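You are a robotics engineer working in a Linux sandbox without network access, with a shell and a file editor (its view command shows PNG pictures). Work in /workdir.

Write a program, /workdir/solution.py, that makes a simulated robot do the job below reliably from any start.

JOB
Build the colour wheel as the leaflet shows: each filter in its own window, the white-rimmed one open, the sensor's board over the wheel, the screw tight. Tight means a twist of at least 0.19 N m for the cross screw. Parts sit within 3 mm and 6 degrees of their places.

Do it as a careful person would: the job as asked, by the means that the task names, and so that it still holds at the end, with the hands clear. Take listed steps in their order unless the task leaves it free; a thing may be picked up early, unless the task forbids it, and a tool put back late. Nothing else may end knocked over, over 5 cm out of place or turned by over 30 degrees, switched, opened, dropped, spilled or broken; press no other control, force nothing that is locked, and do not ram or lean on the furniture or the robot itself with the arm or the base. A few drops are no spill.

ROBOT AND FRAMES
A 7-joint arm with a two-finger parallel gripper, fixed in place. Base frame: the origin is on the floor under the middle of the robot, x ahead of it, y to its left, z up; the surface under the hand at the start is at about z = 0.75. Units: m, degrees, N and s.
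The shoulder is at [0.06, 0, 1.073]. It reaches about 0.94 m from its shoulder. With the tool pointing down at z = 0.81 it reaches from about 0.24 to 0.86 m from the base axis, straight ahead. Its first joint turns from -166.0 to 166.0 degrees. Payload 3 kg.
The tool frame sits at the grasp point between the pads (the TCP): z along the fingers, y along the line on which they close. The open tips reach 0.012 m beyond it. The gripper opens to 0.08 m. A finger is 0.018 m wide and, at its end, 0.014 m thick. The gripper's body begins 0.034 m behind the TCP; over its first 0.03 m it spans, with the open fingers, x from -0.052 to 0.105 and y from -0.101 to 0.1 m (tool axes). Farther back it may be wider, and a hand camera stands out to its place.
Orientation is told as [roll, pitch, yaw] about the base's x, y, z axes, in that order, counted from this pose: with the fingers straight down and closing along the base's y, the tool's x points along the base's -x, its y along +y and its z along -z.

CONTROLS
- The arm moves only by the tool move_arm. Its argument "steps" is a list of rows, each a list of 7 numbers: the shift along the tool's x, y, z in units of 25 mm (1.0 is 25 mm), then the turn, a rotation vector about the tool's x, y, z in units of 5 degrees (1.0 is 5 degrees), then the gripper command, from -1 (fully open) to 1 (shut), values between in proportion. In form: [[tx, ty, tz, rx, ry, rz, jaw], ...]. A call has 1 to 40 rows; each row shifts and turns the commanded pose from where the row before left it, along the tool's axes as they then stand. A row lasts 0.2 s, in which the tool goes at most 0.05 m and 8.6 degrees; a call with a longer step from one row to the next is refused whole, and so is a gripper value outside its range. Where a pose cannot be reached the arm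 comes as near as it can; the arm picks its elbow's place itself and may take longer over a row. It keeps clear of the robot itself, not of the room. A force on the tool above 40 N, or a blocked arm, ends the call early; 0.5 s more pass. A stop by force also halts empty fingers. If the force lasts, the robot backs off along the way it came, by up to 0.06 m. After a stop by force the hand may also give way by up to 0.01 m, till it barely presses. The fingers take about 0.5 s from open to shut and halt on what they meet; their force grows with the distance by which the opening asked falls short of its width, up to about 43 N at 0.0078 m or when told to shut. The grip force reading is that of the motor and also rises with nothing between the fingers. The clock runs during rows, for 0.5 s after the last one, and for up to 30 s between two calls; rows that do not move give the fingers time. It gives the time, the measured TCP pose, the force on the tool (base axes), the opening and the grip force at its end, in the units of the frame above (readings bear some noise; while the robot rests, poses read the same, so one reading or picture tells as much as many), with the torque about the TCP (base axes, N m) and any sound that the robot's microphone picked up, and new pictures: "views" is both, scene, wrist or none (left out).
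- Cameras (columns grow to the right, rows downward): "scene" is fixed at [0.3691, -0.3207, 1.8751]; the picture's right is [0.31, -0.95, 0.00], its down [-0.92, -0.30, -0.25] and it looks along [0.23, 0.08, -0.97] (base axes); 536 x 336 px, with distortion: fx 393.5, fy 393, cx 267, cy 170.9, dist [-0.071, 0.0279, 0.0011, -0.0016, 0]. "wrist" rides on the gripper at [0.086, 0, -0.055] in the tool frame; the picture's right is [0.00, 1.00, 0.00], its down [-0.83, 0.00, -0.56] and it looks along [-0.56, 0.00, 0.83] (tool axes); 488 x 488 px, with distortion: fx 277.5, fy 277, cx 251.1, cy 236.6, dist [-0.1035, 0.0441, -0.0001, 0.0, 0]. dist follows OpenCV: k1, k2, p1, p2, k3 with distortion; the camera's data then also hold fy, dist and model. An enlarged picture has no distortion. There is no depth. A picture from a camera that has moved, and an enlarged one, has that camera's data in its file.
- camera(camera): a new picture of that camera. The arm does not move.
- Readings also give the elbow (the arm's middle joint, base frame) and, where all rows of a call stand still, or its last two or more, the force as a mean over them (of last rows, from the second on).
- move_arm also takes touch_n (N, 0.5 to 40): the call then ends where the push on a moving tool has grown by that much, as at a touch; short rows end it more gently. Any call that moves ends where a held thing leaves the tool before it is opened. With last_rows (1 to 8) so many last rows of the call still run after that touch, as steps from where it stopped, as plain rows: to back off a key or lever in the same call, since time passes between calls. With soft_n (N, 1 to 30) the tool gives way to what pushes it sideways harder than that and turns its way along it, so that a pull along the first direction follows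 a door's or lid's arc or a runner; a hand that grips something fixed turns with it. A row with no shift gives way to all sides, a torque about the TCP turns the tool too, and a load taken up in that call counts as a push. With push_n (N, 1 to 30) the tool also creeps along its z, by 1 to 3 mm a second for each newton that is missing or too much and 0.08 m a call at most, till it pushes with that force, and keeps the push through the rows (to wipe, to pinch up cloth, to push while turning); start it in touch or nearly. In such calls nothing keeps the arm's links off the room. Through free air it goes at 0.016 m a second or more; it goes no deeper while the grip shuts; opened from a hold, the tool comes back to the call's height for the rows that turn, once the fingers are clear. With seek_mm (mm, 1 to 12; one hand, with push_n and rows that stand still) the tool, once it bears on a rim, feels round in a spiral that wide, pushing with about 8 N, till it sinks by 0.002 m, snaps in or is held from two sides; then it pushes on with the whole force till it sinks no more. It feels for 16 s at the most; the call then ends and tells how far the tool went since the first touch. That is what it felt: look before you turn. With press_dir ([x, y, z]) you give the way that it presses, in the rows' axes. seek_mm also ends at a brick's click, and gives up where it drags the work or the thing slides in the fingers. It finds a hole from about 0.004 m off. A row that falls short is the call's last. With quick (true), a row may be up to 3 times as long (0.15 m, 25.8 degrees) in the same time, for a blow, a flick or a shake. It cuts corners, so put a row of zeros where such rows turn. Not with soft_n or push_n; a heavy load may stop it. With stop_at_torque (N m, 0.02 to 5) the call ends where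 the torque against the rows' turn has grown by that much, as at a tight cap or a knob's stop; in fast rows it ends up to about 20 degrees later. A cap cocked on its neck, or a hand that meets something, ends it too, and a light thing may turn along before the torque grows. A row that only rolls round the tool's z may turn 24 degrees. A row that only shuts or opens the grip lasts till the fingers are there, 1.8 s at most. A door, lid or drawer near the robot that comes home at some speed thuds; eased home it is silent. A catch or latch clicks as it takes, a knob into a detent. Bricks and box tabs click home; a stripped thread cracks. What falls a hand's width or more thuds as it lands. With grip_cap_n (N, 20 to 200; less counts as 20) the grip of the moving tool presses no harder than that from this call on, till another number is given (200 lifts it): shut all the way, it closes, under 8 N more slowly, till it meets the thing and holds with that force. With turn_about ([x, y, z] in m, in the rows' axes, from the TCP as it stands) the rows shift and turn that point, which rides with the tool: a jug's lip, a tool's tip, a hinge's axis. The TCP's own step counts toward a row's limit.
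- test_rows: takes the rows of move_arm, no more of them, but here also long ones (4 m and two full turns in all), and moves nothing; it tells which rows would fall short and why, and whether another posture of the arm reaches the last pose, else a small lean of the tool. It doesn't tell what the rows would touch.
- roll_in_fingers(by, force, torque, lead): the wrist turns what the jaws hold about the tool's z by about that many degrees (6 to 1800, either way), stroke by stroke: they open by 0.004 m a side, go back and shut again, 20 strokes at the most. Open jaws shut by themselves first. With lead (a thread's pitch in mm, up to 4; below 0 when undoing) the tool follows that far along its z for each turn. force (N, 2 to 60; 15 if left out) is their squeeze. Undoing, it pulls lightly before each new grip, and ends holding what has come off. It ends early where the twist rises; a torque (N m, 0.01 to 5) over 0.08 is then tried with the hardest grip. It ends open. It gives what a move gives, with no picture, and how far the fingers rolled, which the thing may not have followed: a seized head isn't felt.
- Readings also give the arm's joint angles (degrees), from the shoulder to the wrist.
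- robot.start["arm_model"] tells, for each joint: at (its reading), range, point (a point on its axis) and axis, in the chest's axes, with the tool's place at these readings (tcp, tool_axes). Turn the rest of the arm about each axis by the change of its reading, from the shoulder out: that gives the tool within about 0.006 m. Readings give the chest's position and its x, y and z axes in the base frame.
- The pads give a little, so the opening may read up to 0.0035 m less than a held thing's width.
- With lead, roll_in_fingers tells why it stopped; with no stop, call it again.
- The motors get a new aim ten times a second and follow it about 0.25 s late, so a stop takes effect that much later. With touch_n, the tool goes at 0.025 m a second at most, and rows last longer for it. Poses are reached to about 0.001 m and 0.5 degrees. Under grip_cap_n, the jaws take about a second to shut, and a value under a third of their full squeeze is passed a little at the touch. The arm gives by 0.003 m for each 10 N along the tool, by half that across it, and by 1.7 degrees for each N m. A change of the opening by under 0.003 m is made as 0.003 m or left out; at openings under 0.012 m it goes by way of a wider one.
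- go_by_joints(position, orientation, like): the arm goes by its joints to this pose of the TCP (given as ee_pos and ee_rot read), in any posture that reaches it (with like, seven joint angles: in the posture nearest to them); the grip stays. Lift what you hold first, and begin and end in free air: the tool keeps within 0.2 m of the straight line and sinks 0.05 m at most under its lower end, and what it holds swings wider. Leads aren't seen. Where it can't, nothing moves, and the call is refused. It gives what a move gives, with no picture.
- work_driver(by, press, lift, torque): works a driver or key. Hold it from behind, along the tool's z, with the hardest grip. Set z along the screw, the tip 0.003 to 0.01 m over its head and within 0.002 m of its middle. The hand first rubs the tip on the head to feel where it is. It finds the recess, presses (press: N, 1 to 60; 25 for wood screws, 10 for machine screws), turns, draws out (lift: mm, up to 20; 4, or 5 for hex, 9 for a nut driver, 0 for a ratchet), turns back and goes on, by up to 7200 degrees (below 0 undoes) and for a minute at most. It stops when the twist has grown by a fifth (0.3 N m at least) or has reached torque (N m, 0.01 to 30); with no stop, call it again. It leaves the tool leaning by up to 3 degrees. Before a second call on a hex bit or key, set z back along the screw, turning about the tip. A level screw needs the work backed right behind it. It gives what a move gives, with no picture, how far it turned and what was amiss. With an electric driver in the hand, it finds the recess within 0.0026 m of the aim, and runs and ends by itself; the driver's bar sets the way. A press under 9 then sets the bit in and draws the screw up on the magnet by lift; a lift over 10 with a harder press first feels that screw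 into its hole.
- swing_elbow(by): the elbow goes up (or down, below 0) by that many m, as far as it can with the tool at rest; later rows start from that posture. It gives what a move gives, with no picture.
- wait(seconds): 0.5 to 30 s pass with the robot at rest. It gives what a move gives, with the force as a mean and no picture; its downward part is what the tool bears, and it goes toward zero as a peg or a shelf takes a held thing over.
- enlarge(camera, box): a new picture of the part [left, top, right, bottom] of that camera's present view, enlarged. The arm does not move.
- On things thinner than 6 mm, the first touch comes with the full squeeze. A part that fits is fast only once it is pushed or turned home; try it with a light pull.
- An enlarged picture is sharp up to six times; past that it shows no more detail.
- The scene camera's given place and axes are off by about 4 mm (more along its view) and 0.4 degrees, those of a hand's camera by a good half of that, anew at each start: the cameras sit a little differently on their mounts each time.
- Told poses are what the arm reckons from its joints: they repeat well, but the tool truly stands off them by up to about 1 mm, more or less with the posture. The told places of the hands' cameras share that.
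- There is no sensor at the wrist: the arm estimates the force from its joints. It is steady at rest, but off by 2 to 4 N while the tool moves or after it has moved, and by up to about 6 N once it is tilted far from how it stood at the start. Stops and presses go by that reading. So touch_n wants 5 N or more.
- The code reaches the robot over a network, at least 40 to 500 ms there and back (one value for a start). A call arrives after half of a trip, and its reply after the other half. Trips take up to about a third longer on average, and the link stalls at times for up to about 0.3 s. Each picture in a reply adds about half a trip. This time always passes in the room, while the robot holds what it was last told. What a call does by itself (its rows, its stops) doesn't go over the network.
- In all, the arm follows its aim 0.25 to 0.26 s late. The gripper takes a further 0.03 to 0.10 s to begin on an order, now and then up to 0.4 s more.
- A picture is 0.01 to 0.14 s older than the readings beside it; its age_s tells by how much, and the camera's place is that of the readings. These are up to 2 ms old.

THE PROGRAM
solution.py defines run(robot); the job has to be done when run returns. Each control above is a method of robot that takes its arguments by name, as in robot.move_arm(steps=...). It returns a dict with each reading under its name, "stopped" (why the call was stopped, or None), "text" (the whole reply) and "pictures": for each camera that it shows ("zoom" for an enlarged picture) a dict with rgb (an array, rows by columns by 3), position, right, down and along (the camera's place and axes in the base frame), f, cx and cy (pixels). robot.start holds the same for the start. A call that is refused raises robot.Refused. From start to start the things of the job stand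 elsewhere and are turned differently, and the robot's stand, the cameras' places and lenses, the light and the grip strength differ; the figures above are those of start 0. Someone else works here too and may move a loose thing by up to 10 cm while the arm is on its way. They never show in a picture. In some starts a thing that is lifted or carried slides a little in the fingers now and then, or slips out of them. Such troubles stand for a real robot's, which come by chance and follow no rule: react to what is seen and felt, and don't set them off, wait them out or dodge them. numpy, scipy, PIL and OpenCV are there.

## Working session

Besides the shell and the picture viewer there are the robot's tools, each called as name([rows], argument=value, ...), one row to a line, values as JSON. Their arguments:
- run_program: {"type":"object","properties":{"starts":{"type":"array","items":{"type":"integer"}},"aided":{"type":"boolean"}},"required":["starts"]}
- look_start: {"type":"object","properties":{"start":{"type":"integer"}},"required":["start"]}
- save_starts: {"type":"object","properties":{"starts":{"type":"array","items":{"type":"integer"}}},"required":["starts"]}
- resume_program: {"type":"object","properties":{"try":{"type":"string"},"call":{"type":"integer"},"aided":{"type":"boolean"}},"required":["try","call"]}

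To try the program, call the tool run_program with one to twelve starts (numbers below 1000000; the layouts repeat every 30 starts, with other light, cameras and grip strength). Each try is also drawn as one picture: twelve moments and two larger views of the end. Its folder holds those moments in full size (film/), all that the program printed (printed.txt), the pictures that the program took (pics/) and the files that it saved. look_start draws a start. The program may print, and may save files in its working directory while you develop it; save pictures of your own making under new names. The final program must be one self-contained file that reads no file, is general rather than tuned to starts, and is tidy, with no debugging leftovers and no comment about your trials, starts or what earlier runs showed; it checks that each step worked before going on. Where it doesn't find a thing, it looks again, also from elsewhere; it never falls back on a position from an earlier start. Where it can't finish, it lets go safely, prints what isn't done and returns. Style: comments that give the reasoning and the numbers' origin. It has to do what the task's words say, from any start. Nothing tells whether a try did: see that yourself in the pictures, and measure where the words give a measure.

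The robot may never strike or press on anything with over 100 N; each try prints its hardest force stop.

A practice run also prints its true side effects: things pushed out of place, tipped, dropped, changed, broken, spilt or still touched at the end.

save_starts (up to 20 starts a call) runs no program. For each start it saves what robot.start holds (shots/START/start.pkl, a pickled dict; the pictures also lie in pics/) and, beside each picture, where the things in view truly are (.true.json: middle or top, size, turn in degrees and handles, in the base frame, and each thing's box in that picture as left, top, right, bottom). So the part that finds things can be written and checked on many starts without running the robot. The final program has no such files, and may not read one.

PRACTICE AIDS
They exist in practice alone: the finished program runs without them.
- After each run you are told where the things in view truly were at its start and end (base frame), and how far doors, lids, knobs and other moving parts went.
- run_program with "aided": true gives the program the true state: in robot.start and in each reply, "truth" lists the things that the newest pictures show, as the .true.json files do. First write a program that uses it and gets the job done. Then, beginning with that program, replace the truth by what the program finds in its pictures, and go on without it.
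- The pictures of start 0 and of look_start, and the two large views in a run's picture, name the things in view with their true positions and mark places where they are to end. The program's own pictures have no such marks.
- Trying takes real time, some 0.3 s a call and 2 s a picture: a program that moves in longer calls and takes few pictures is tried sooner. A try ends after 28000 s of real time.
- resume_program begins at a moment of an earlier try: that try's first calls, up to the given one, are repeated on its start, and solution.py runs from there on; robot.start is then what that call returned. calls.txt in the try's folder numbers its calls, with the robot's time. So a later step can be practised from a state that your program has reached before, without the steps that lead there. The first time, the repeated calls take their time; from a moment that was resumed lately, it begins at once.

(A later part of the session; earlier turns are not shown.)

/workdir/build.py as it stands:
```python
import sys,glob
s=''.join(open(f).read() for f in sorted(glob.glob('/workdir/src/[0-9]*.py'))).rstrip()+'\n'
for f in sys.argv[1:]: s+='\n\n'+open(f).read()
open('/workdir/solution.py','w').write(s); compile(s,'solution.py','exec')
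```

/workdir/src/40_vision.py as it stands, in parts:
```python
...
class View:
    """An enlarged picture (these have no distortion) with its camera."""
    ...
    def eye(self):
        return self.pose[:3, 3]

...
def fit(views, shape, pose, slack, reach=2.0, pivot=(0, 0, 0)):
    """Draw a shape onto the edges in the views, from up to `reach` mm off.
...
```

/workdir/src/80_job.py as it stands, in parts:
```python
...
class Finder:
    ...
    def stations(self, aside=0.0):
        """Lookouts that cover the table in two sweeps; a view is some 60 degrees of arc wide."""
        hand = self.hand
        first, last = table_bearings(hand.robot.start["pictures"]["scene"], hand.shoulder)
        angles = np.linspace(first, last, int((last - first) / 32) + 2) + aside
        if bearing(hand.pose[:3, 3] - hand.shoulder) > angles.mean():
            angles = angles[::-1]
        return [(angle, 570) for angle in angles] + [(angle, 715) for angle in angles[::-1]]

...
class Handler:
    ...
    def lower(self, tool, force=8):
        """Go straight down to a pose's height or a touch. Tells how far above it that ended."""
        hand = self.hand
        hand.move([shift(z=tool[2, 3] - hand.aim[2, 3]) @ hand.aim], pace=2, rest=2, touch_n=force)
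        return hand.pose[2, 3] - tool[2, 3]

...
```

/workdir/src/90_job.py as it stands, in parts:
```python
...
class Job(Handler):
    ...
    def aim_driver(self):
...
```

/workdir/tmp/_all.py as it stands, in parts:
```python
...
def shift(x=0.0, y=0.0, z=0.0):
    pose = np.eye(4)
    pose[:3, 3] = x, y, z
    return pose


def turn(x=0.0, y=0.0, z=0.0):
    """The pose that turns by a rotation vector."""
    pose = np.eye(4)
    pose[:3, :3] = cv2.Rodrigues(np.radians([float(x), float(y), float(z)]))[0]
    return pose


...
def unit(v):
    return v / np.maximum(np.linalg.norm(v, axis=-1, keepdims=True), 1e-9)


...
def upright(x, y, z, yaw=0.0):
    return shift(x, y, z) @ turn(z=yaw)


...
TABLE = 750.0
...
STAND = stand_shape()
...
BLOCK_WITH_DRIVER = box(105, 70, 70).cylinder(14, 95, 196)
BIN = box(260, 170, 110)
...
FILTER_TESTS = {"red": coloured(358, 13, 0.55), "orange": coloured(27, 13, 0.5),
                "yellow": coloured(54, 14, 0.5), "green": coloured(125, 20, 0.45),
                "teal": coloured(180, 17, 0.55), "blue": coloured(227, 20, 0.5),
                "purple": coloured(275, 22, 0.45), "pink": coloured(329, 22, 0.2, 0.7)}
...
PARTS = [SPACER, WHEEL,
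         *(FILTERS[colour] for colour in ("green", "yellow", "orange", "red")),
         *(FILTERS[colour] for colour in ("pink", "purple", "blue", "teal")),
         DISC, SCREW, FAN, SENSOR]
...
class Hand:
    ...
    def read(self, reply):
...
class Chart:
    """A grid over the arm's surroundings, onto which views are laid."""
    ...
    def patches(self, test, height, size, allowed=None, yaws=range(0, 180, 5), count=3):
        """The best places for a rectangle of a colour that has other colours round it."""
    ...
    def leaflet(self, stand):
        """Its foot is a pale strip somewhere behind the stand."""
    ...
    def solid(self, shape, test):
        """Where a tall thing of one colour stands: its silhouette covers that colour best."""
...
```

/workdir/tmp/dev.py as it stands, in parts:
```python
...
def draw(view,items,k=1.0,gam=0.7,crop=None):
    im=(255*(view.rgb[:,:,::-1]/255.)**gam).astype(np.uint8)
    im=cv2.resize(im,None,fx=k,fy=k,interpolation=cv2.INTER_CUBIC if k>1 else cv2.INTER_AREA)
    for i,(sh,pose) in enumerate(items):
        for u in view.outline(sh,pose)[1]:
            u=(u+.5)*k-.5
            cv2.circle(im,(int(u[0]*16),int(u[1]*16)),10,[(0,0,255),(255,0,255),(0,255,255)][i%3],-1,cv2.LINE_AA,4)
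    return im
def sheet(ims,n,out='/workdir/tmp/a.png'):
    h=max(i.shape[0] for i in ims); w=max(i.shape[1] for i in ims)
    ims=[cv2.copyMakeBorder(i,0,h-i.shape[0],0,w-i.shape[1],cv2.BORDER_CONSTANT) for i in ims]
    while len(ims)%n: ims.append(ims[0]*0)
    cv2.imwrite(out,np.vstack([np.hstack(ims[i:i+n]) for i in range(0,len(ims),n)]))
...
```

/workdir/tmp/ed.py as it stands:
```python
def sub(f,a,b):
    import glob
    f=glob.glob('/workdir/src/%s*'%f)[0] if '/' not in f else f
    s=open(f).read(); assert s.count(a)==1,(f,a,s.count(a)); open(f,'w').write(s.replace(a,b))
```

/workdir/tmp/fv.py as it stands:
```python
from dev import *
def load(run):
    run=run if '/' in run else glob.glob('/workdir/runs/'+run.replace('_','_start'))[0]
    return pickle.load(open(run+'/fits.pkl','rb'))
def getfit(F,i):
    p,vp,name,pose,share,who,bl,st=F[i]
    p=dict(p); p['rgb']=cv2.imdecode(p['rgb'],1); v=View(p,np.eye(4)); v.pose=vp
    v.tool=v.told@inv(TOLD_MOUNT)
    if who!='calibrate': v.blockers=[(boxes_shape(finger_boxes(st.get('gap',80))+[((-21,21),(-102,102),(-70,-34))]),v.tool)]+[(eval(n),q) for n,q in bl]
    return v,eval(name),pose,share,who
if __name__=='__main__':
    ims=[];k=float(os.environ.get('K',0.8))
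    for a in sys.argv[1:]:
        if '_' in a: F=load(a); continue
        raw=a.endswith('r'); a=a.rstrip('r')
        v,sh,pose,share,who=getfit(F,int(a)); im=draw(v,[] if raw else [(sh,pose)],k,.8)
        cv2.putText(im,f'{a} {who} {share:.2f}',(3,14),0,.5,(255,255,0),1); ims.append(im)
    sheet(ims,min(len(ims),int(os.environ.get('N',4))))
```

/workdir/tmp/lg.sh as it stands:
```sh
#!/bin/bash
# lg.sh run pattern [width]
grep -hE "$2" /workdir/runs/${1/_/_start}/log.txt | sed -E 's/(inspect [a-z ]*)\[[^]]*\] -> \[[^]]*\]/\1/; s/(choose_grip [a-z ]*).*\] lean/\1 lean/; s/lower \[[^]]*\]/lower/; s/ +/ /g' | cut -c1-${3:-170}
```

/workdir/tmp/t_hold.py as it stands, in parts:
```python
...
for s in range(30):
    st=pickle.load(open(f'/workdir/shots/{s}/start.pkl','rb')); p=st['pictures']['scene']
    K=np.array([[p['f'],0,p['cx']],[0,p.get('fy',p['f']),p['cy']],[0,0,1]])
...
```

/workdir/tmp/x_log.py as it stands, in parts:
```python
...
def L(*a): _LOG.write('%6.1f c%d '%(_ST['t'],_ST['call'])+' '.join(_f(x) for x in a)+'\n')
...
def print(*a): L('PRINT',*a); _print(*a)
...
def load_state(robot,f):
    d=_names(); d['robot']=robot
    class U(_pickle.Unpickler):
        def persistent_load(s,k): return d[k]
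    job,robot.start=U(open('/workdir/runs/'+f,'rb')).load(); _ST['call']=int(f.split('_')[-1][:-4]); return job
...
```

```bash
cd /workdir && tmp/lg.sh 023_14 "PRINT|choose|lower|work|confirm|measure_held s|Trouble|>>>"
```

```text
 0.0 c59 >>> tighten
 187.9 c61 choose_grip screwdriver [882.43 -355.03 755.33 0.00 0.00 72.17] 0 -> None
 187.9 c62 choose_grip screwdriver lean 40.00 twist -9.41 spare 5.69
 190.1 c64 >>> draw_driver [-0.98 1.70 168.54 71.59 124.01 -26.06]
 194.2 c66 fit#2 confirm DRIVER.shape 0.81 [882.43 -355.03 755.33 -1.05 -0.23 72.17]
 204.1 c72 measure_held screwdriver -> None [-107.37 -0.17 -131.37 21.29 36.85 57.30] gap 27.40
 204.1 c72 >>> stow_driver 37.09
 207.7 c75 measure_held screwdriver -> None [-107.36 -0.19 -131.53 21.18 36.91 57.34] gap 27.40
 212.7 c77 lower -> 4.98
 217.4 c81 choose_grip screwdriver lean -0.00 twist 15.00 spare 26.59
 217.4 c81 >>> draw_driver [0.00 0.00 166.80 0.00 180.00 0.00]
 220.9 c83 fit#5 confirm DRIVER.shape 0.69 [795.13 -310.54 758.00 -3.53 -3.42 37.11]
 233.1 c92 measure_held screwdriver -> None [-0.26 -0.36 -168.60 -0.12 0.28 0.03] gap 27.40
 233.1 c92 >>> drive
 237.8 c95 measure_held screwdriver -> None [-1.00 -0.31 -168.82 -0.10 0.76 0.03] gap 27.40
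 305.5 c97 work 0 {'by': 3600, 'press': 10, 'lift': 4, 'torque': 0.3} (722.1 -100.2 1006.8) (-0.3 -1.0 -100.3) F (0.0 0.2 -0.3) gap 27.4 turned: 413.0
 311.9 c101 measure_held screwdriver -> None [-2.51 0.84 -168.54 0.29 1.10 0.03] gap 27.40
 336.2 c107 work 0 {'by': 3600, 'press': 10, 'lift': 4, 'torque': 0.3} (724.5 -99.4 1001.9) (-0.5 -1.4 -74.5) F (0.0 -0.3 2.2) gap 27.4 turned: 17.0 | stopped: the twist 
 337.6 c108 >>> stow_driver 37.09
 343.8 c111 measure_held screwdriver -> None [-2.68 0.49 -168.50 0.17 1.06 0.03] gap 27.40
 352.3 c116 lower -> 5.18
 357.1 c119 >>> draw_driver [-0.98 1.70 168.54 71.59 124.01 -26.06]
 360.5 c121 fit#10 confirm DRIVER.shape 0.71 [795.13 -310.54 758.00 -3.67 -4.02 37.10]
 369.1 c127 measure_held screwdriver -> None [-107.43 -0.83 -131.20 21.19 36.80 57.89] gap 27.40
 369.1 c127 >>> stow_driver 72.17
 373.1 c130 measure_held screwdriver -> None [-107.60 -0.75 -132.11 21.40 37.05 57.83] gap 27.40
 385.1 c133 lower -> 4.79
```

```bash
cd /workdir && sed -n '1p;106,109p' runs/023_start14/calls.txt | cut -c1-100; python3 - <<'E'
import sys; sys.path.insert(0,'tmp')
from ed import sub
sub('90','if abs(self.lower(shift(z=bottom - 7) @ tool) - 7) < 4:','if 2.5 < self.lower(shift(z=bottom - 7) @ tool) < 9.5:')
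E
cat > tmp/x_exp.py <<'E'
def run(robot):
    job=load_state(robot,'023_start14/state_108.pkl'); h=job.hand
    def yaw(o): return [t['yaw'] for t in o['truth'] if 'cross' in t['name']]
    L('Y',repr(yaw(robot.camera(camera='wrist'))))
    job.aim_driver()
    h.read(robot.work_driver(by=-60,press=10,lift=4))
    L('Y',repr(yaw(robot.camera(camera='wrist'))))
    tip=[float(v)/1000 for v in job.held[:3,3]]
    o=robot.move_arm(steps=[[0,0,0,0,0,0,1]]*8,push_n=10)
    for i in range(36):
        o=robot.move_arm(steps=[[0,0,0,0,0,0.4,1]]*2+[[0,0,0,0,0,0,1]]*5,push_n=10,turn_about=tip,views='wrist')
        L('Y',repr(yaw(o)),o['ee_rot'][2],'z',o['ee_pos'][2]*1000,'T',o['ft_torque'][2],repr(o.get('mean torque')),'gap',o['finger_gap']*1000,o['stopped'],o.get('sound'))
E
python3 build.py tmp/x_exp.py tmp/x_log.py
```

```text
1 0.1 s enlarge
106 318.9 s move_arm
107 336.2 s work_driver
108 337.6 s move_arm
109 343.8 s move_arm
```

resume_program(try="023_start14", call=108, aided=true)

```text
start 14: the program ran to its end; ended at 435 s after 45 calls; force stops 0; side effects: none; picture: runs/024_start14/film.png
truly, at the start (base frame, m): shaft spacer middle [0.846, 0.014, 0.756], turned -85.0 degrees; wheel disc middle [0.638, 0.08, 0.757], turned 21.0 degrees; red filter middle [0.696, -0.361, 0.758], turned -114.0 degrees; orange filter middle [0.527, -0.339, 0.758], turned -25.0 degrees; yellow filter middle [0.608, -0.341, 0.758], turned -97.0 degrees; green filter middle [0.885, -0.212, 0.758], turned 156.0 degrees; teal filter middle [0.61, -0.454, 0.758], turned 69.0 degrees; blue filter middle [0.9, -0.121, 0.758], turned 76.0 degrees; purple filter middle [0.612, -0.258, 0.758], turned 14.0 degrees; pink filter middle [0.434, -0.342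, 0.758], turned 102.0 degrees; retaining disc middle [0.823, 0.133, 0.756], turned -87.0 degrees; home sensor middle [0.794, 0.228, 0.764], turned 178.0 degrees; cooling fan middle [0.646, 0.344, 0.757], turned 134.0 degrees; cross screw middle [0.541, -0.097, 0.759], turned -86.0 degrees
truly, at the end (base frame, m): shaft spacer middle [0.846, 0.014, 0.756], turned -85.0 degrees; wheel disc middle [0.638, 0.08, 0.757], turned 21.0 degrees; red filter middle [0.696, -0.361, 0.758], turned -114.0 degrees; orange filter middle [0.527, -0.339, 0.758], turned -25.0 degrees; yellow filter middle [0.608, -0.341, 0.758], turned -97.0 degrees; green filter middle [0.885, -0.212, 0.758], turned 156.0 degrees; teal filter middle [0.61, -0.454, 0.758], turned 69.0 degrees; blue filter middle [0.9, -0.121, 0.758], turned 76.0 degrees; purple filter middle [0.612, -0.258, 0.758], turned 14.0 degrees; pink filter middle [0.434, -0.342, 0.758], turned 102.0 degrees; retaining disc middle [0.823, 0.133, 0.756], turned -87.0 degrees; home sensor middle [0.794, 0.228, 0.764], turned 178.0 degrees; cooling fan middle [0.646, 0.344, 0.757], turned 134.0 degrees; cross screw middle [0.725, -0.1, 0.829], turned -75.0 degrees; cross screwdriver middle [0.706, -0.114, 0.927], turned -74.0 degrees; screw holder middle [0.794, -0.309, 0.758], turned -90.0 degrees
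```

```bash
cd /workdir && tmp/lg.sh 024_14 " Y |work|Error" | cut -d' ' -f4- | sed 's/ None//g' | cut -c1-130
```

```text
Y [-75.0, 105.0]
work 0 {'by': -60, 'press': 10, 'lift': 4} (722.8 -98.9 1002.3) (0.1 -0.8 158.2) F (-1.4 -0.9 0.9) gap 27.4 turned: -59.0
Y [-24.0, -22.0]
Y [-28.0, -26.0] 154.30 z 1001.60 T 0.09 gap 27.40
Y [-32.0, -30.0] 150.20 z 1001.60 T -0.25 gap 27.40
Y [-36.0, -34.0] 146.10 z 1001.40 T -0.18 gap 27.40
Y [-40.0, -38.0] 141.90 z 1001.60 T -0.19 gap 27.40
Y [-44.0, -42.0] 138.10 z 1001.20 T 0.03 gap 27.40
Y [-48.0, -46.0] 134.20 z 1001.20 T -0.19 gap 27.40
Y [-48.0, -50.0] 129.90 z 1001.60 T -0.07 gap 27.40
Y [-49.0, -54.0] 126.30 z 1001.60 T -0.01 gap 27.40
Y [-52.0, -58.0] 122.20 z 1001.60 T -0.18 gap 27.40
Y [-56.0, -62.0] 118.20 z 1001.40 T -0.02 gap 27.40
Y [-60.0, -66.0] 114.40 z 1001.40 T 0.02 gap 27.40
Y [-64.0, -70.0] 110.50 z 1001.30 T 0.13 gap 27.40
Y [-68.0, -74.0] 106.40 z 1001.40 T 0.26 gap 27.40
Y [-71.0, -77.0] 102.70 z 1001.30 T 0.28 gap 27.40
Y [-75.0, -81.0] 98.70 z 1001.40 T 0.44 gap 27.40
Y [-75.0, -81.0] 95.90 z 1001.10 T 0.77 gap 27.70
Y [-75.0, -81.0] 91.70 z 1001.10 T 0.71 gap 28.80
Y [-75.0, -81.0] 87.80 z 1001.00 T 0.81 gap 29.50
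Y [-75.0, -81.0] 83.70 z 1001.00 T 0.63 gap 30.20
Y [-75.0, -81.0] 79.70 z 1000.80 T 0.52 gap 30.60
Y [-75.0, -81.0] 75.30 z 1000.80 T 0.55 gap 31.00
Y [-75.0, -81.0] 71.30 z 1000.80 T 0.55 gap 31.00
Y [-75.0, -81.0] 67.00 z 1000.80 T 0.31 gap 31.00
Y [-75.0, -79.0] 62.20 z 1000.60 T -0.31 gap 29.50
Y [-75.0, -81.0] 58.50 z 1000.80 T -0.09 gap 29.20
Y [-75.0, -81.0] 54.40 z 1000.80 T 0.06 gap 28.40
Y [-75.0, -81.0] 50.20 z 1000.80 T 0.16 gap 27.70
Y [-75.0, -81.0] 46.70 z 1000.80 T 0.10 gap 27.40
Y [-75.0, -81.0] 42.60 z 1000.80 T 0.20 gap 27.00
Y [-75.0, -81.0] 38.90 z 1000.80 T 0.13 gap 27.00
Y [-75.0, -81.0] 35.10 z 1000.80 T 0.27 gap 27.00
Y [-75.0, -74.0] 30.10 z 997.40 T 0.00 gap 0.00 stopped in row 4: the held thing left the tool; the commanded pose is now the meas
Y [-75.0, -74.0] 26.30 z 981.50 T 0.02 gap 0.00
Y [-75.0, -74.0] 22.30 z 967.10 T -0.10 gap 0.00
Y [-75.0, -74.0] 18.20 z 950.40 T 0.10 gap 0.00
Y [-75.0, -74.0] 14.10 z 933.60 T -0.13 gap 0.00
```

```bash
cd /workdir && python3 - <<'E'
import sys; sys.path.insert(0,'tmp')
from ed import sub
sub('90','''if "twist" in (reply["stopped"] or ""):''','''if "twist" in (reply["stopped"] or "") and reply["turned"] < 20:''')
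sub('90','by=360 * min(turns, 2.5)','by=float(360 * min(turns, 2.5))')
E
python3 build.py tmp/x_log.py
```

```text
(no output)
```

run_program(starts=[39,42,35,52,37,33])

```text
start 39: the program ran to its end; ended at 259 s after 127 calls; force stops 0; side effects: none; picture: runs/025_start39/film.png
truly, at the start (base frame, m): shaft spacer middle [0.612, 0.54, 0.756], turned -83.0 degrees; wheel disc middle [0.203, 0.581, 0.757], turned 48.0 degrees; red filter middle [0.415, 0.313, 0.758], turned 169.0 degrees; orange filter middle [0.557, 0.296, 0.758], turned 111.0 degrees; yellow filter middle [0.669, 0.11, 0.758], turned 146.0 degrees; green filter middle [0.343, 0.464, 0.758], turned -112.0 degrees; teal filter middle [0.393, 0.209, 0.758], turned 95.0 degrees; blue filter middle [0.712, 0.201, 0.758], turned 144.0 degrees; purple filter middle [0.634, 0.264, 0.758], turned 120.0 degrees; pink filter middle [0.387, 0.364, 0.758], turned -153.0 degrees; retaining disc middle [0.376, 0.692, 0.756], turned -11.0 degrees; home sensor middle [0.411, 0.817, 0.764], turned -7.0 degrees; cooling fan middle [0.245, 0.708, 0.757], turned 122.0 degrees; cross screw middle [0.582, 0.245, 0.759], turned -178.0 degrees; screw holder middle [0.675, 0.378, 0.758], turned -45.0 degrees; cross screwdriver middle [0.796, 0.356, 0.851], turned -54.0 degrees
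truly, at the end (base frame, m): wheel disc middle [0.477, 0.477, 0.814], turned -45.0 degrees; red filter middle [0.415, 0.313, 0.758], turned 169.0 degrees; orange filter middle [0.557, 0.296, 0.758], turned 111.0 degrees; yellow filter middle [0.669, 0.11, 0.758], turned 146.0 degrees; green filter middle [0.343, 0.464, 0.758], turned -112.0 degrees; teal filter middle [0.393, 0.209, 0.758], turned 95.0 degrees; blue filter middle [0.712, 0.201, 0.758], turned 144.0 degrees; purple filter middle [0.634, 0.264, 0.758], turned 120.0 degrees; pink filter middle [0.387, 0.364, 0.758], turned -153.0 degrees; retaining disc middle [0.376, 0.692, 0.756], turned -11.0 degrees; home sensor middle [0.411, 0.817, 0.764], turned -7.0 degrees; cooling fan middle [0.245, 0.708, 0.757], turned 122.0 degrees; screw holder middle [0.675, 0.378, 0.758], turned -45.0 degrees
green filter: it is no longer where it was
green filter: it is no longer where it was
green filter: it is no longer where it was
green filter: it is no longer where it was
green filter: it is no longer where it was
CRASH olution.py", line 1526, in install
    raise Trouble(f"the {part.name} could not be fitted")
<run_path>.Trouble: the green filter could not be fitted

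start 42: the program ran to its end; ended at 1207 s after 514 calls; force stops 0; side effects: none; picture: runs/025_start42/film.png
truly, at the start (base frame, m): shaft spacer middle [0.7, 0.074, 0.756], turned 85.0 degrees; wheel disc middle [0.48, 0.075, 0.757], turned 47.0 degrees; red filter middle [0.447, -0.237, 0.758], turned -170.0 degrees; orange filter middle [0.759, -0.361, 0.758], turned -2.0 degrees; yellow filter middle [0.576, -0.355, 0.758], turned -159.0 degrees; green filter middle [0.774, -0.15, 0.758], turned -12.0 degrees; teal filter middle [0.545, -0.503, 0.758], turned -102.0 degrees; blue filter middle [0.789, -0.214, 0.758], turned 104.0 degrees; purple filter middle [0.761, -0.309, 0.758], turned -133.0 degrees; pink filter middle [0.681, 0.018, 0.758], turned -136.0 degrees; retaining disc middle [0.709, 0.215, 0.756], turned 136.0 degrees; home sensor middle [0.615, 0.008, 0.764], turned -169.0 degrees; cooling fan middle [0.944, 0.075, 0.757], turned 144.0 degrees; cross screw middle [0.444, -0.073, 0.759], turned 127.0 degrees
truly, at the end (base frame, m): wheel disc middle [0.625, -0.15, 0.814], turned -98.0 degrees; red filter middle [0.583, -0.176, 0.813], turned -178.0 degrees; orange filter middle [0.609, -0.198, 0.813], turned -61.0 degrees; yellow filter middle [0.643, -0.196, 0.813], turned 173.0 degrees; green filter middle [0.669, -0.173, 0.813], turned 130.0 degrees; teal filter middle [0.674, -0.14, 0.813], turned 160.0 degrees; blue filter middle [0.655, -0.11, 0.813], turned 97.0 degrees; purple filter middle [0.623, -0.1, 0.813], turned -111.0 degrees; pink filter middle [0.592, -0.113, 0.813], turned -154.0 degrees; retaining disc middle [0.625, -0.15, 0.827], turned 101.0 degrees; home sensor middle [0.615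, 0.008, 0.764], turned -169.0 degrees; cooling fan middle [0.944, 0.075, 0.757], turned 144.0 degrees
cooling fan: the hand cannot get at it
cooling fan: the hand cannot get at it
cooling fan: the hand cannot get at it
cooling fan: the hand cannot get at it
cooling fan: the hand cannot get at it
CRASH solution.py", line 1526, in install
    raise Trouble(f"the {part.name} could not be fitted")
<run_path>.Trouble: the cooling fan could not be fitted

start 35: the program ran to its end; ended at 349 s after 176 calls; force stops 0; side effects: none; picture: runs/025_start35/film.png
truly, at the start (base frame, m): shaft spacer middle [0.835, -0.059, 0.756], turned 79.0 degrees; wheel disc middle [0.466, -0.078, 0.757], turned -72.0 degrees; red filter middle [0.739, -0.537, 0.758], turned 139.0 degrees; orange filter middle [0.567, -0.328, 0.758], turned -84.0 degrees; yellow filter middle [0.644, -0.329, 0.758], turned 137.0 degrees; green filter middle [0.849, -0.168, 0.758], turned 22.0 degrees; teal filter middle [0.62, -0.579, 0.758], turned -142.0 degrees; blue filter middle [0.891, -0.224, 0.758], turned 143.0 degrees; purple filter middle [0.563, -0.243, 0.758], turned -107.0 degrees; pink filter middle [0.425, -0.489, 0.758], turned -169.0 degrees; retaining disc middle [0.822, 0.155, 0.756], turned 152.0 degrees; home sensor middle [0.654, 0.181, 0.764], turned -98.0 degrees; cooling fan middle [0.773, 0.293, 0.757], turned -5.0 degrees; cross screw middle [0.512, -0.533, 0.759], turned 76.0 degrees; cross screwdriver middle [0.694, -0.432, 0.851], turned -94.0 degrees; tool block middle [0.694, -0.433, 0.785], turned -94.0 degrees
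truly, at the end (base frame, m): wheel disc middle [0.675, -0.1, 0.814], turned -90.0 degrees; red filter middle [0.739, -0.537, 0.758], turned 139.0 degrees; orange filter middle [0.666, -0.148, 0.813], turned 75.0 degrees; yellow filter middle [0.7, -0.143, 0.813], turned 87.0 degrees; green filter middle [0.722, -0.117, 0.813], turned 141.0 degrees; teal filter middle [0.62, -0.579, 0.758], turned -142.0 degrees; blue filter middle [0.891, -0.224, 0.758], turned 143.0 degrees; purple filter middle [0.563, -0.243, 0.758], turned -107.0 degrees; pink filter middle [0.425, -0.489, 0.758], turned -169.0 degrees; retaining disc middle [0.822, 0.155, 0.756], turned 152.0 degrees; home sensor middle [0.654, 0.181, 0.764], turned -98.0 degrees; cooling fan middle [0.773, 0.293, 0.757], turned -5.0 degrees; cross screw middle [0.512, -0.533, 0.759], turned 76.0 degrees; cross screwdriver middle [0.694, -0.432, 0.851], turned -94.0 degrees; tool block middle [0.694, -0.433, 0.785], turned -94.0 degrees; screw holder middle [0.745, -0.31, 0.758], turned -90.0 degrees
red filter: the hand cannot get at it
red filter: the hand cannot get at it
red filter: the hand cannot get at it
red filter: the hand cannot get at it
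red filter: the hand cannot get at it
CRASH "solution.py", line 1526, in install
    raise Trouble(f"the {part.name} could not be fitted")
<run_path>.Trouble: the red filter could not be fitted

start 52: the program ran to its end; ended at 1089 s after 521 calls; force stops 0; side effects: none; picture: runs/025_start52/film.png
truly, at the start (base frame, m): shaft spacer middle [0.75, -0.264, 0.756], turned -117.0 degrees; wheel disc middle [0.598, -0.036, 0.757], turned 85.0 degrees; red filter middle [0.483, -0.315, 0.758], turned -17.0 degrees; orange filter middle [0.553, -0.589, 0.758], turned 47.0 degrees; yellow filter middle [0.471, -0.483, 0.758], turned 83.0 degrees; green filter middle [0.491, -0.192, 0.758], turned 130.0 degrees; teal filter middle [0.525, -0.416, 0.758], turned 127.0 degrees; blue filter middle [0.529, -0.48, 0.758], turned 52.0 degrees; purple filter middle [0.797, -0.478, 0.758], turned -40.0 degrees; pink filter middle [0.605, -0.516, 0.758], turned 133.0 degrees; retaining disc middle [0.78, -0.12, 0.756], turned -9.0 degrees; home sensor middle [0.761, 0.089, 0.764], turned -13.0 degrees; cooling fan middle [0.632, 0.092, 0.757], turned 33.0 degrees; cross screw middle [0.81, -0.307, 0.759], turned 159.0 degrees
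truly, at the end (base frame, m): wheel disc middle [0.625, -0.25, 0.814], turned -93.0 degrees; red filter middle [0.585, -0.28, 0.813], turned -41.0 degrees; orange filter middle [0.614, -0.299, 0.813], turned 73.0 degrees; yellow filter middle [0.647, -0.295, 0.813], turned 101.0 degrees; green filter middle [0.671, -0.27, 0.813], turned 146.0 degrees; teal filter middle [0.673, -0.235, 0.813], turned -167.0 degrees; retaining disc middle [0.625, -0.25, 0.827], turned -16.0 degrees; home sensor middle [0.617, -0.33, 0.809], turned -90.0 degrees; cooling fan middle [0.675, -0.353, 0.802], turned 0.0 degrees; cross screw middle [0.625, -0.25, 0.828], turned -108.0 degrees; screw holder middle [0.693, -0.46, 0.758], turned -90.0 degrees; cross screwdriver middle [0.747, -0.609, 0.851], turned -69.0 degrees; tool block middle [0.744, -0.607, 0.785], turned -87.0 degrees; leaflet middle [0.999, -0.3, 0.883], turned -96.0 degrees
purple filter: the hand met something in its way
retaining disc: the hand did not get where it was to go

start 37: the program ran to its end; ended at 593 s after 346 calls; force stops 0; side effects: none; picture: runs/025_start37/film.png
truly, at the start (base frame, m): shaft spacer middle [0.723, 0.15, 0.756], turned -54.0 degrees; wheel disc middle [0.61, 0.059, 0.757], turned 93.0 degrees; red filter middle [0.737, -0.199, 0.758], turned 78.0 degrees; orange filter middle [0.45, -0.271, 0.758], turned -153.0 degrees; yellow filter middle [0.379, -0.289, 0.758], turned -26.0 degrees; green filter middle [0.564, -0.338, 0.758], turned 171.0 degrees; teal filter middle [0.399, -0.355, 0.758], turned -33.0 degrees; blue filter middle [0.522, -0.527, 0.758], turned -17.0 degrees; purple filter middle [0.455, -0.501, 0.758], turned -59.0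 degrees; pink filter middle [0.641, -0.418, 0.758], turned 67.0 degrees; retaining disc middle [0.432, 0.139, 0.756], turned 91.0 degrees; home sensor middle [0.631, 0.248, 0.764], turned -130.0 degrees; cooling fan middle [0.692, 0.279, 0.757], turned 61.0 degrees; cross screw middle [0.469, -0.38, 0.759], turned -8.0 degrees
truly, at the end (base frame, m): wheel disc middle [0.625, -0.15, 0.814], turned -92.0 degrees; red filter middle [0.586, -0.18, 0.813], turned 85.0 degrees; orange filter middle [0.614, -0.198, 0.813], turned -135.0 degrees; yellow filter middle [0.648, -0.194, 0.813], turned 12.0 degrees; green filter middle [0.671, -0.169, 0.813], turned 148.0 degrees; teal filter middle [0.399, -0.355, 0.758], turned -33.0 degrees; blue filter middle [0.652, -0.108, 0.813], turned 31.0 degrees; purple filter middle [0.618, -0.1, 0.813], turned -11.0 degrees; pink filter middle [0.589, -0.116, 0.813], turned 84.0 degrees; retaining disc middle [0.432, 0.139, 0.756], turned 91.0 degrees; home sensor middle [0.631, 0.248, 0.764], turned -130.0 degrees; cooling fan middle [0.692, 0.279, 0.757], turned 61.0 degrees; cross screw middle [0.469, -0.38, 0.759], turned -8.0 degrees; screw holder middle [0.695, -0.36, 0.758], turned -90.0 degrees; tool block middle [0.79, -0.438, 0.785], turned -109.0 degrees; cross screwdriver middle [0.791, -0.437, 0.851], turned -109.0 degrees
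blue filter: it is no longer where it was
teal filter: it is no longer where it was
teal filter: it is no longer where it was
teal filter: it is no longer where it was
teal filter: it is no longer where it was
teal filter: it is no longer where it was
CRASH solution.py", line 1526, in install
    raise Trouble(f"the {part.name} could not be fitted")
<run_path>.Trouble: the teal filter could not be fitted

start 33: the program ran to its end; ended at 261 s after 148 calls; force stops 0; side effects: none; picture: runs/025_start33/film.png
truly, at the start (base frame, m): shaft spacer middle [0.781, 0.267, 0.756], turned -105.0 degrees; wheel disc middle [0.545, 0.506, 0.757], turned 72.0 degrees; red filter middle [0.496, 0.241, 0.758], turned -89.0 degrees; orange filter middle [0.479, 0.086, 0.758], turned -148.0 degrees; yellow filter middle [0.605, 0.017, 0.758], turned 90.0 degrees; green filter middle [0.815, 0.164, 0.758], turned -171.0 degrees; teal filter middle [0.668, 0.077, 0.758], turned -67.0 degrees; blue filter middle [0.683, -0.1, 0.758], turned -115.0 degrees; purple filter middle [0.53, 0.009, 0.758], turned 105.0 degrees; pink filter middle [0.609, 0.09, 0.758], turned 8.0 degrees; retaining disc middle [0.831, 0.385, 0.756], turned -129.0 degrees; home sensor middle [0.762, 0.485, 0.764], turned 165.0 degrees; cooling fan middle [0.498, 0.687, 0.757], turned 138.0 degrees; cross screw middle [0.681, -0.026, 0.759], turned 143.0 degrees
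truly, at the end (base frame, m): shaft spacer middle [0.781, 0.267, 0.756], turned -105.0 degrees; wheel disc middle [0.545, 0.506, 0.757], turned 72.0 degrees; orange filter middle [0.479, 0.086, 0.758], turned -148.0 degrees; yellow filter middle [0.605, 0.017, 0.758], turned 90.0 degrees; green filter middle [0.815, 0.164, 0.758], turned -171.0 degrees; teal filter middle [0.668, 0.077, 0.758], turned -67.0 degrees; blue filter middle [0.683, -0.1, 0.758], turned -115.0 degrees; purple filter middle [0.53, 0.009, 0.758], turned 105.0 degrees; pink filter middle [0.609, 0.09, 0.758], turned 8.0 degrees; retaining disc middle [0.831, 0.385, 0.756], turned -129.0 degrees; cooling fan middle [0.498, 0.687, 0.757], turned 138.0 degrees; screw holder middle [0.745, 0.09, 0.758], turned -90.0 degrees; leaflet middle [1.008, 0.367, 0.883], turned -92.0 degrees; cross screwdriver middle [0.792, -0.079, 0.851], turned -91.0 degrees; tool block middle [0.792, -0.08, 0.785], turned -91.0 degrees
shaft spacer: it is no longer where it was
shaft spacer: it is no longer where it was
shaft spacer: it is no longer where it was
shaft spacer: it is no longer where it was
shaft spacer: it is no longer where it was
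CRASH olution.py", line 1526, in install
    raise Trouble(f"the {part.name} could not be fitted")
<run_path>.Trouble: the shaft spacer could not be fitted
```

```bash
cd /workdir; for s in 39 37 33; do grep -B3 -m2 "PRINT" runs/025_start$s/log.txt | grep -E "fit#" | cut -c1-150; done;  grep -B4 "PRINT" runs/025_start52/log.txt | cut -c1-330; cd tmp; A=""; for s in 39 37 33; do A="$A 025_$s $(grep -B3 -m2 PRINT ../runs/025_start$s/log.txt | grep -oP 'fit#\K[0-9]+')"; done; K=0.6 N=6 python3 fv.py $A
```

```text
 144.7 c76   fit#23 confirm FILTER_SHAPE 0.94 [341.92 463.39 749.70 0.00 0.00 -0.00]
 172.6 c89   fit#25 confirm FILTER_SHAPE 0.93 [341.73 463.75 749.59 0.00 0.00 0.00]
 355.1 c231   fit#59 confirm FILTER_SHAPE 0.00 [525.48 -525.66 750.08 0.00 0.00 0.00]
 433.9 c273   fit#67 confirm FILTER_SHAPE 0.98 [399.39 -353.91 749.96 0.00 0.00 -0.00]
 341.1 c198     move 6 {'touch_n': 12} (797.9 -476.3 778.0) (-0.1 38.5 119.8) F (-1.1 -0.2 -1.0) gap 37.9 the forearm leant on something, up to 19 N
 342.7 c199     move 4 {'touch_n': 12} (797.7 -477.0 776.9) (-0.4 38.5 119.5) F (-0.4 0.6 -1.2) gap 37.9 the forearm leant on something, up to 30 N
 344.1 c200     move 3 {'touch_n': 12} (797.9 -475.7 776.4) (-0.5 38.4 119.8) F (0.1 0.5 -0.6) gap 37.9 the forearm leant on something, up to 37 N | hardest press of base, trunk or arm so far: 36 N
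 345.2 c201     move 3 {'touch_n': 12} (799.3 -476.0 779.8) (-0.9 38.8 119.5) F (-0.3 -0.1 -0.8) gap 37.9 the forearm leant on something, up to 44 N | hardest press of base, trunk or arm so far: 44 N | stops so far: 1 | stopped in row 2: the arm was blocked (forearm on something outside); the commanded pose is now the measured o
 345.2 c201 PRINT purple filter: the hand met something in its way
--
 546.4 c315   fit#78 measure_held DISC.shape 0.82 [780.22 -120.41 762.71 0.11 -0.43 0.02]
 546.4 c315 measure_held retaining disc -> None [-1.16 0.02 -15.10 -0.09 -0.21 -40.30] gap 22.80
 546.4 c316     test None every row is in reach
 549.9 c317     move 17  (749.4 -146.9 837.9) (0.0 0.0 36.3) F (0.1 0.6 -2.3) gap 0.0 hardest press of base, trunk or arm so far: 44 N | stops so far: 1 | stopped in row 6: the held thing left the tool; the commanded pose is now the measured one
 549.9 c317 PRINT retaining disc: the hand did not get where it was to go
```

View /workdir/tmp/a.png

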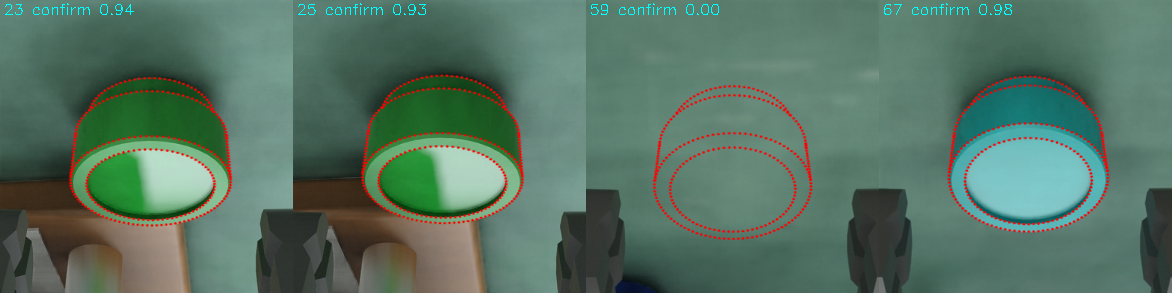

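```bash
cd /workdir && grep -B7 -m1 "PRINT" runs/025_start33/log.txt | cut -c1-200;  grep -B12 -m1 "PRINT" runs/025_start52/log.txt | head -8 | cut -c1-200; ls runs/025_start52/film; grep survey runs/025_start52/log.txt | cut -c1-300;  cd tmp; python3 - <<'E'
from dev import *
st=pickle.load(open(f'/workdir/shots/0/start.pkl','rb')); m=st['arm_model']
for k in m: print(k,m[k])
E
```

```text
  36.5 c18     move 32  (730.3 247.6 1075.5) (-0.1 14.9 20.3) F (0.2 -1.1 1.0) gap 80.0 
  36.5 c20   fit#10 recognise SPACER.shape 0.73 [779.97 264.58 750.34 0.00 0.00 -0.00]
  36.5 c20 recognise shaft spacer blob(779 264 d27) -> [779.97 264.58 750.34 0.00 0.00 -0.00]
  36.5 c20 find shaft spacer None -> [779.97 264.58 750.34 0.00 0.00 -0.00]
  36.5 c21     test None every row is in reach
  36.5 c21 choose_grip shaft spacer [779.97 264.58 750.34 0.00 0.00 -0.00] 0,10,-10,20 [674.49 297.30 795.82 -0.00 -0.00 -90.08] -> [0.00 0.00 14.30 0.00 180.00 0.00] lean -0.00 twist -65.17 spare 32.
  42.9 c22     move 19  (780.7 265.3 782.2) (0.3 0.1 0.2) F (-0.5 -1.6 -0.1) gap 33.8 
  42.9 c23 PRINT shaft spacer: it is no longer where it was
 326.1 c193 find purple filter None -> [795.79 -479.32 750.42 0.00 0.00 -0.00]
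 326.1 c193 choose_grip purple filter [795.79 -479.32 750.42 0.00 0.00 -0.00] 0,10,-10,20 [617.18 -201.30 805.79 -0.04 0.05 -91.99] -> None
 326.1 c194     test None every row is in reach
 326.1 c194 choose_grip purple filter [795.79 -479.32 750.42 0.00 0.00 -0.00] 0,10,-10,20 -> [-0.94 1.63 21.11 133.83 -77.27 46.08] lean -38.00 twist 108.03 spare 5.67
 337.1 c195     move 38  (796.0 -478.7 787.5) (0.4 37.9 120.2) F (-0.3 0.5 0.2) gap 37.9 
 337.1 c196   fit#53 confirm FILTER_SHAPE 1.00 [795.98 -477.37 750.60 0.00 0.00 0.00]
 339.1 c197     move 3 {'touch_n': 12} (796.3 -476.0 788.4) (-0.2 37.9 119.8) F (-0.3 0.2 -0.5) gap 37.9 
 339.1 c197 steer [795.04 -475.74 787.71 133.83 -77.27 46.08] 2.00 -> None miss [0.76 0.23 -0.15 0.08 -0.10 0.16]
00_0s.png
01_49s.png
02_89s.png
03_114s.png
04_164s.png
05_234s.png
06_329s.png
07_468s.png
08_640s.png
09_785s.png
10_970s.png
11_1089s.png
  34.4 c21 survey -> None [623.63 -251.74 751.02 -0.00 -0.00 -90.26] [898.84 -292.63 755.10 43.73 -49.47 -86.28] [743.57 -609.53 750.00 0.00 0.00 93.81] [1022.07 -664.53 750.00 0.00 0.00 -3.31] [693.57 -461.53 750.00 0.00 0.00 95.00] [743.57 -609.53 756.00 0.00 0.00 93.81] blob(523 -418 d33) blob(48
at [-66.05, -5.9, -3.26, 126.04, -0.43, 59.86, -69.08]
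range [[-164.0, 164.0], [-99.0, 99.0], [-164.0, 164.0], [6.0, 174.0], [-164.0, 164.0], [-33.0, 179.0], [-209.0, 119.0]]
point [[0.06, 0.0, 0.0], [0.06, 0.0, 0.0], [0.0468, 0.0297, 0.3143], [0.0758, -0.0471, 0.3228], [0.2085, -0.3962, 0.2013], [0.2085, -0.3962, 0.2013], [0.2398, -0.4784, 0.0942]]
axis [[0.0, 0.0, 1.0], [0.9139, 0.4059, 0.0], [-0.0417, 0.0939, 0.9947], [0.9354, 0.3535, 0.0058], [0.3084, -0.8079, -0.5023], [0.9341, 0.357, -0.0006], [-0.0006, 0.0, -1.0]]
slides [False, False, False, False, False, False, False]
tcp [0.2398, -0.4784, -0.0058]
tool_axes [[-1.0, 0.0002, 0.0006], [0.0002, 1.0, 0.0], [-0.0006, 0.0, -1.0]]
```

```bash
cd /workdir && grep -E "survey|calibrate" runs/025_start33/log.txt | cut -c1-330; grep -h " calibrate ->" runs/025*/log.txt; ls runs/025_start33/pics | head -30 | tr '\n' ' '; cd tmp; python3 - <<'E'
from dev import *
fs=sorted(glob.glob('/workdir/runs/025_start33/pics/*.png'))
ims=[cv2.imread(f) for f in fs if '023' in f or '001' in f]+[cv2.imread('/workdir/runs/025_start52/film/06_329s.png')]
sheet([cv2.resize(i,None,fx=.8,fy=.8) for i in ims],3)
E
```

```text
   0.0 c1   fit#0 calibrate open_pads() 0.99 [418.68 173.54 1121.48 -0.00 -179.95 -0.07]
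   0.0 c1 calibrate -> 0.99 [1.30 3.06 -0.10 0.00 -0.02 0.02]
  23.6 c17 survey -> None [674.49 297.30 750.82 -0.00 -0.00 -90.08] [906.36 368.36 747.54 46.09 -48.39 -82.86] [791.67 -81.44 750.00 0.00 0.00 90.53] [1023.67 -150.44 750.00 0.00 0.00 87.11] [743.67 87.06 750.00 0.00 0.00 95.00] [791.67 -81.44 756.00 0.00 0.00 90.53] blob(609 88 d34) blob(666 74 d33) blob(682 -100 d34) blob(478 
   0.0 c1 calibrate -> 0.99 [1.30 3.06 -0.10 0.00 -0.02 0.02]
   0.0 c1 calibrate -> 0.99 [-0.76 1.77 -0.68 -0.00 -0.07 0.11]
   0.0 c1 calibrate -> 0.97 [-0.08 1.09 -1.87 0.00 0.01 -0.01]
   0.0 c1 calibrate -> 0.98 [2.22 1.41 -1.93 0.00 0.08 -0.12]
   0.0 c1 calibrate -> 1.00 [-2.19 2.96 4.25 -0.00 -0.03 0.05]
   0.0 c1 calibrate -> 0.99 [-1.99 1.29 -5.96 0.00 -0.21 0.31]
000_scene.json 000_scene.png 000_wrist.json 000_wrist.png 001_zoom.json 001_zoom.png 003_zoom.json 003_zoom.png 006_zoom.json 006_zoom.png 008_zoom.json 008_zoom.png 011_zoom.json 011_zoom.png 013_zoom.json 013_zoom.png 016_zoom.json 016_zoom.png 018_zoom.json 018_zoom.png 021_zoom.json 021_zoom.png 024_zoom.json 024_zoom.png 025_zoom.json 025_zoom.png 029_zoom.json 029_zoom.png 033_zoom.json 033_zoom.png 
```

View /workdir/tmp/a.png

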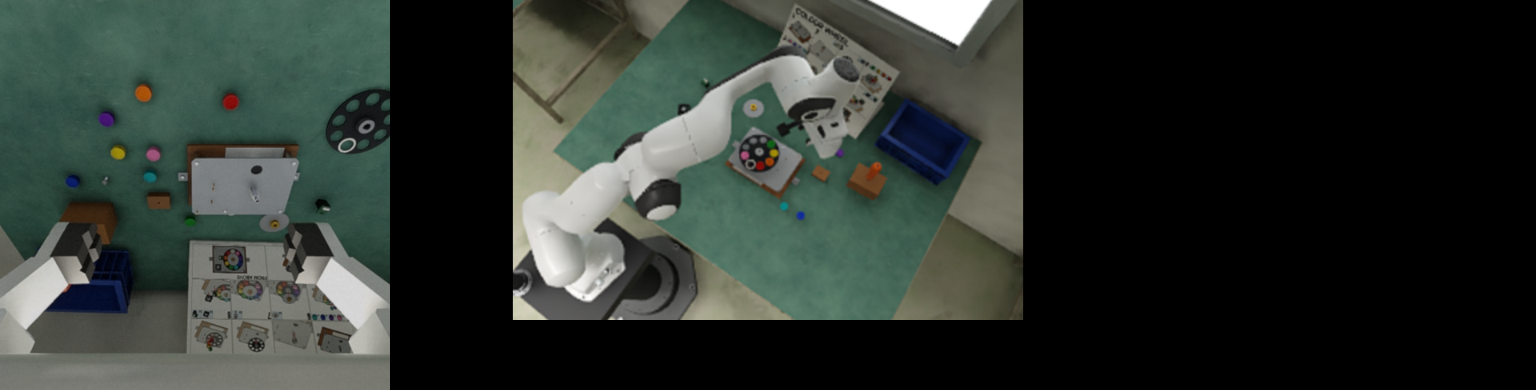

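```bash
cd /workdir/tmp && cat > t_lay.py <<'E'
from dev import *
out={}; ims=[]
for s in range(30):
    st=pickle.load(open(f'/workdir/shots/{s}/start.pkl','rb')); p=dict(st['pictures']['scene'])
    K=np.array([[p['f'],0,p['cx']],[0,p.get('fy',p['f']),p['cy']],[0,0,1]])
    p['rgb']=cv2.undistort(np.asarray(p['rgb'],np.uint8),K,np.array(p['dist']))
    v=View(p,np.eye(4)); ch=Chart([v]); ch.xy=np.stack(np.meshgrid(np.arange(-300,1400,4.),np.arange(-1300,1300,4.)),-1)
    T={}
    for f in glob.glob(f'/workdir/shots/{s}/pics/*.true.json'):
        d=json.load(open(f)); d=d if isinstance(d,list) else d.get('things',d)
        for t in d:
            if 'centre' in t: T[t['name']]=upright(*(1000*np.array(t['centre'][:2])),TABLE,t.get('yaw',0))
    fits=[fit([v],STAND,pose@turn(z=h)@shift(-25),[20,20,1,0,0,8],reach=8,pivot=(25,0,45)) for pose in ch.patches(is_pale,45,(210,156),lambda xy:np.abs(np.hypot(xy[...,0]-60,xy[...,1])-620)<130) for h in (0,180)]
    fits=[f for f in fits if f[0][:2,1]@unit(f[0][:2,3])>0.3]
    stand,sh=max(fits,key=lambda i:i[1])
    fx={'LEAFLET':ch.leaflet(stand),'BLOCK':ch.solid(BLOCK_WITH_DRIVER,is_wood),'BIN':ch.solid(BIN,FILTER_TESTS['blue']),'HOLDER':next(iter(ch.patches(is_wood,10,(52,40),lambda xy:np.abs(np.hypot(xy[...,0]-60,xy[...,1])-720)<110,count=1)),None)}
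    out[s]=(stand,fx,T)
    im=draw(v,[(STAND,stand)]+[(eval(k),q) for k,q in fx.items() if q is not None],0.6); cv2.putText(im,str(s),(3,14),0,.5,(255,255,0),1); ims.append(im)
    print(s,[q.name for q in PARTS if q.name not in T],end=' ')
pickle.dump(out,open('lay.pkl','wb')); sheet(ims,5)
E
python3 t_lay.py
```

```text
0 [] 1 ['cross screw'] 2 [] 3 [] 4 [] 5 [] 6 [] 7 ['cross screw'] 8 ['cross screw'] 9 [] 10 [] 11 [] 12 ['cross screw'] 13 [] 14 [] 15 [] 16 [] 17 [] 18 ['cross screw'] 19 [] 20 ['cross screw'] 21 ['cross screw'] 22 [] 23 [] 24 [] 25 ['cross screw'] 26 [] 27 ['cross screw'] 28 ['cross screw'] 29 [] 
```

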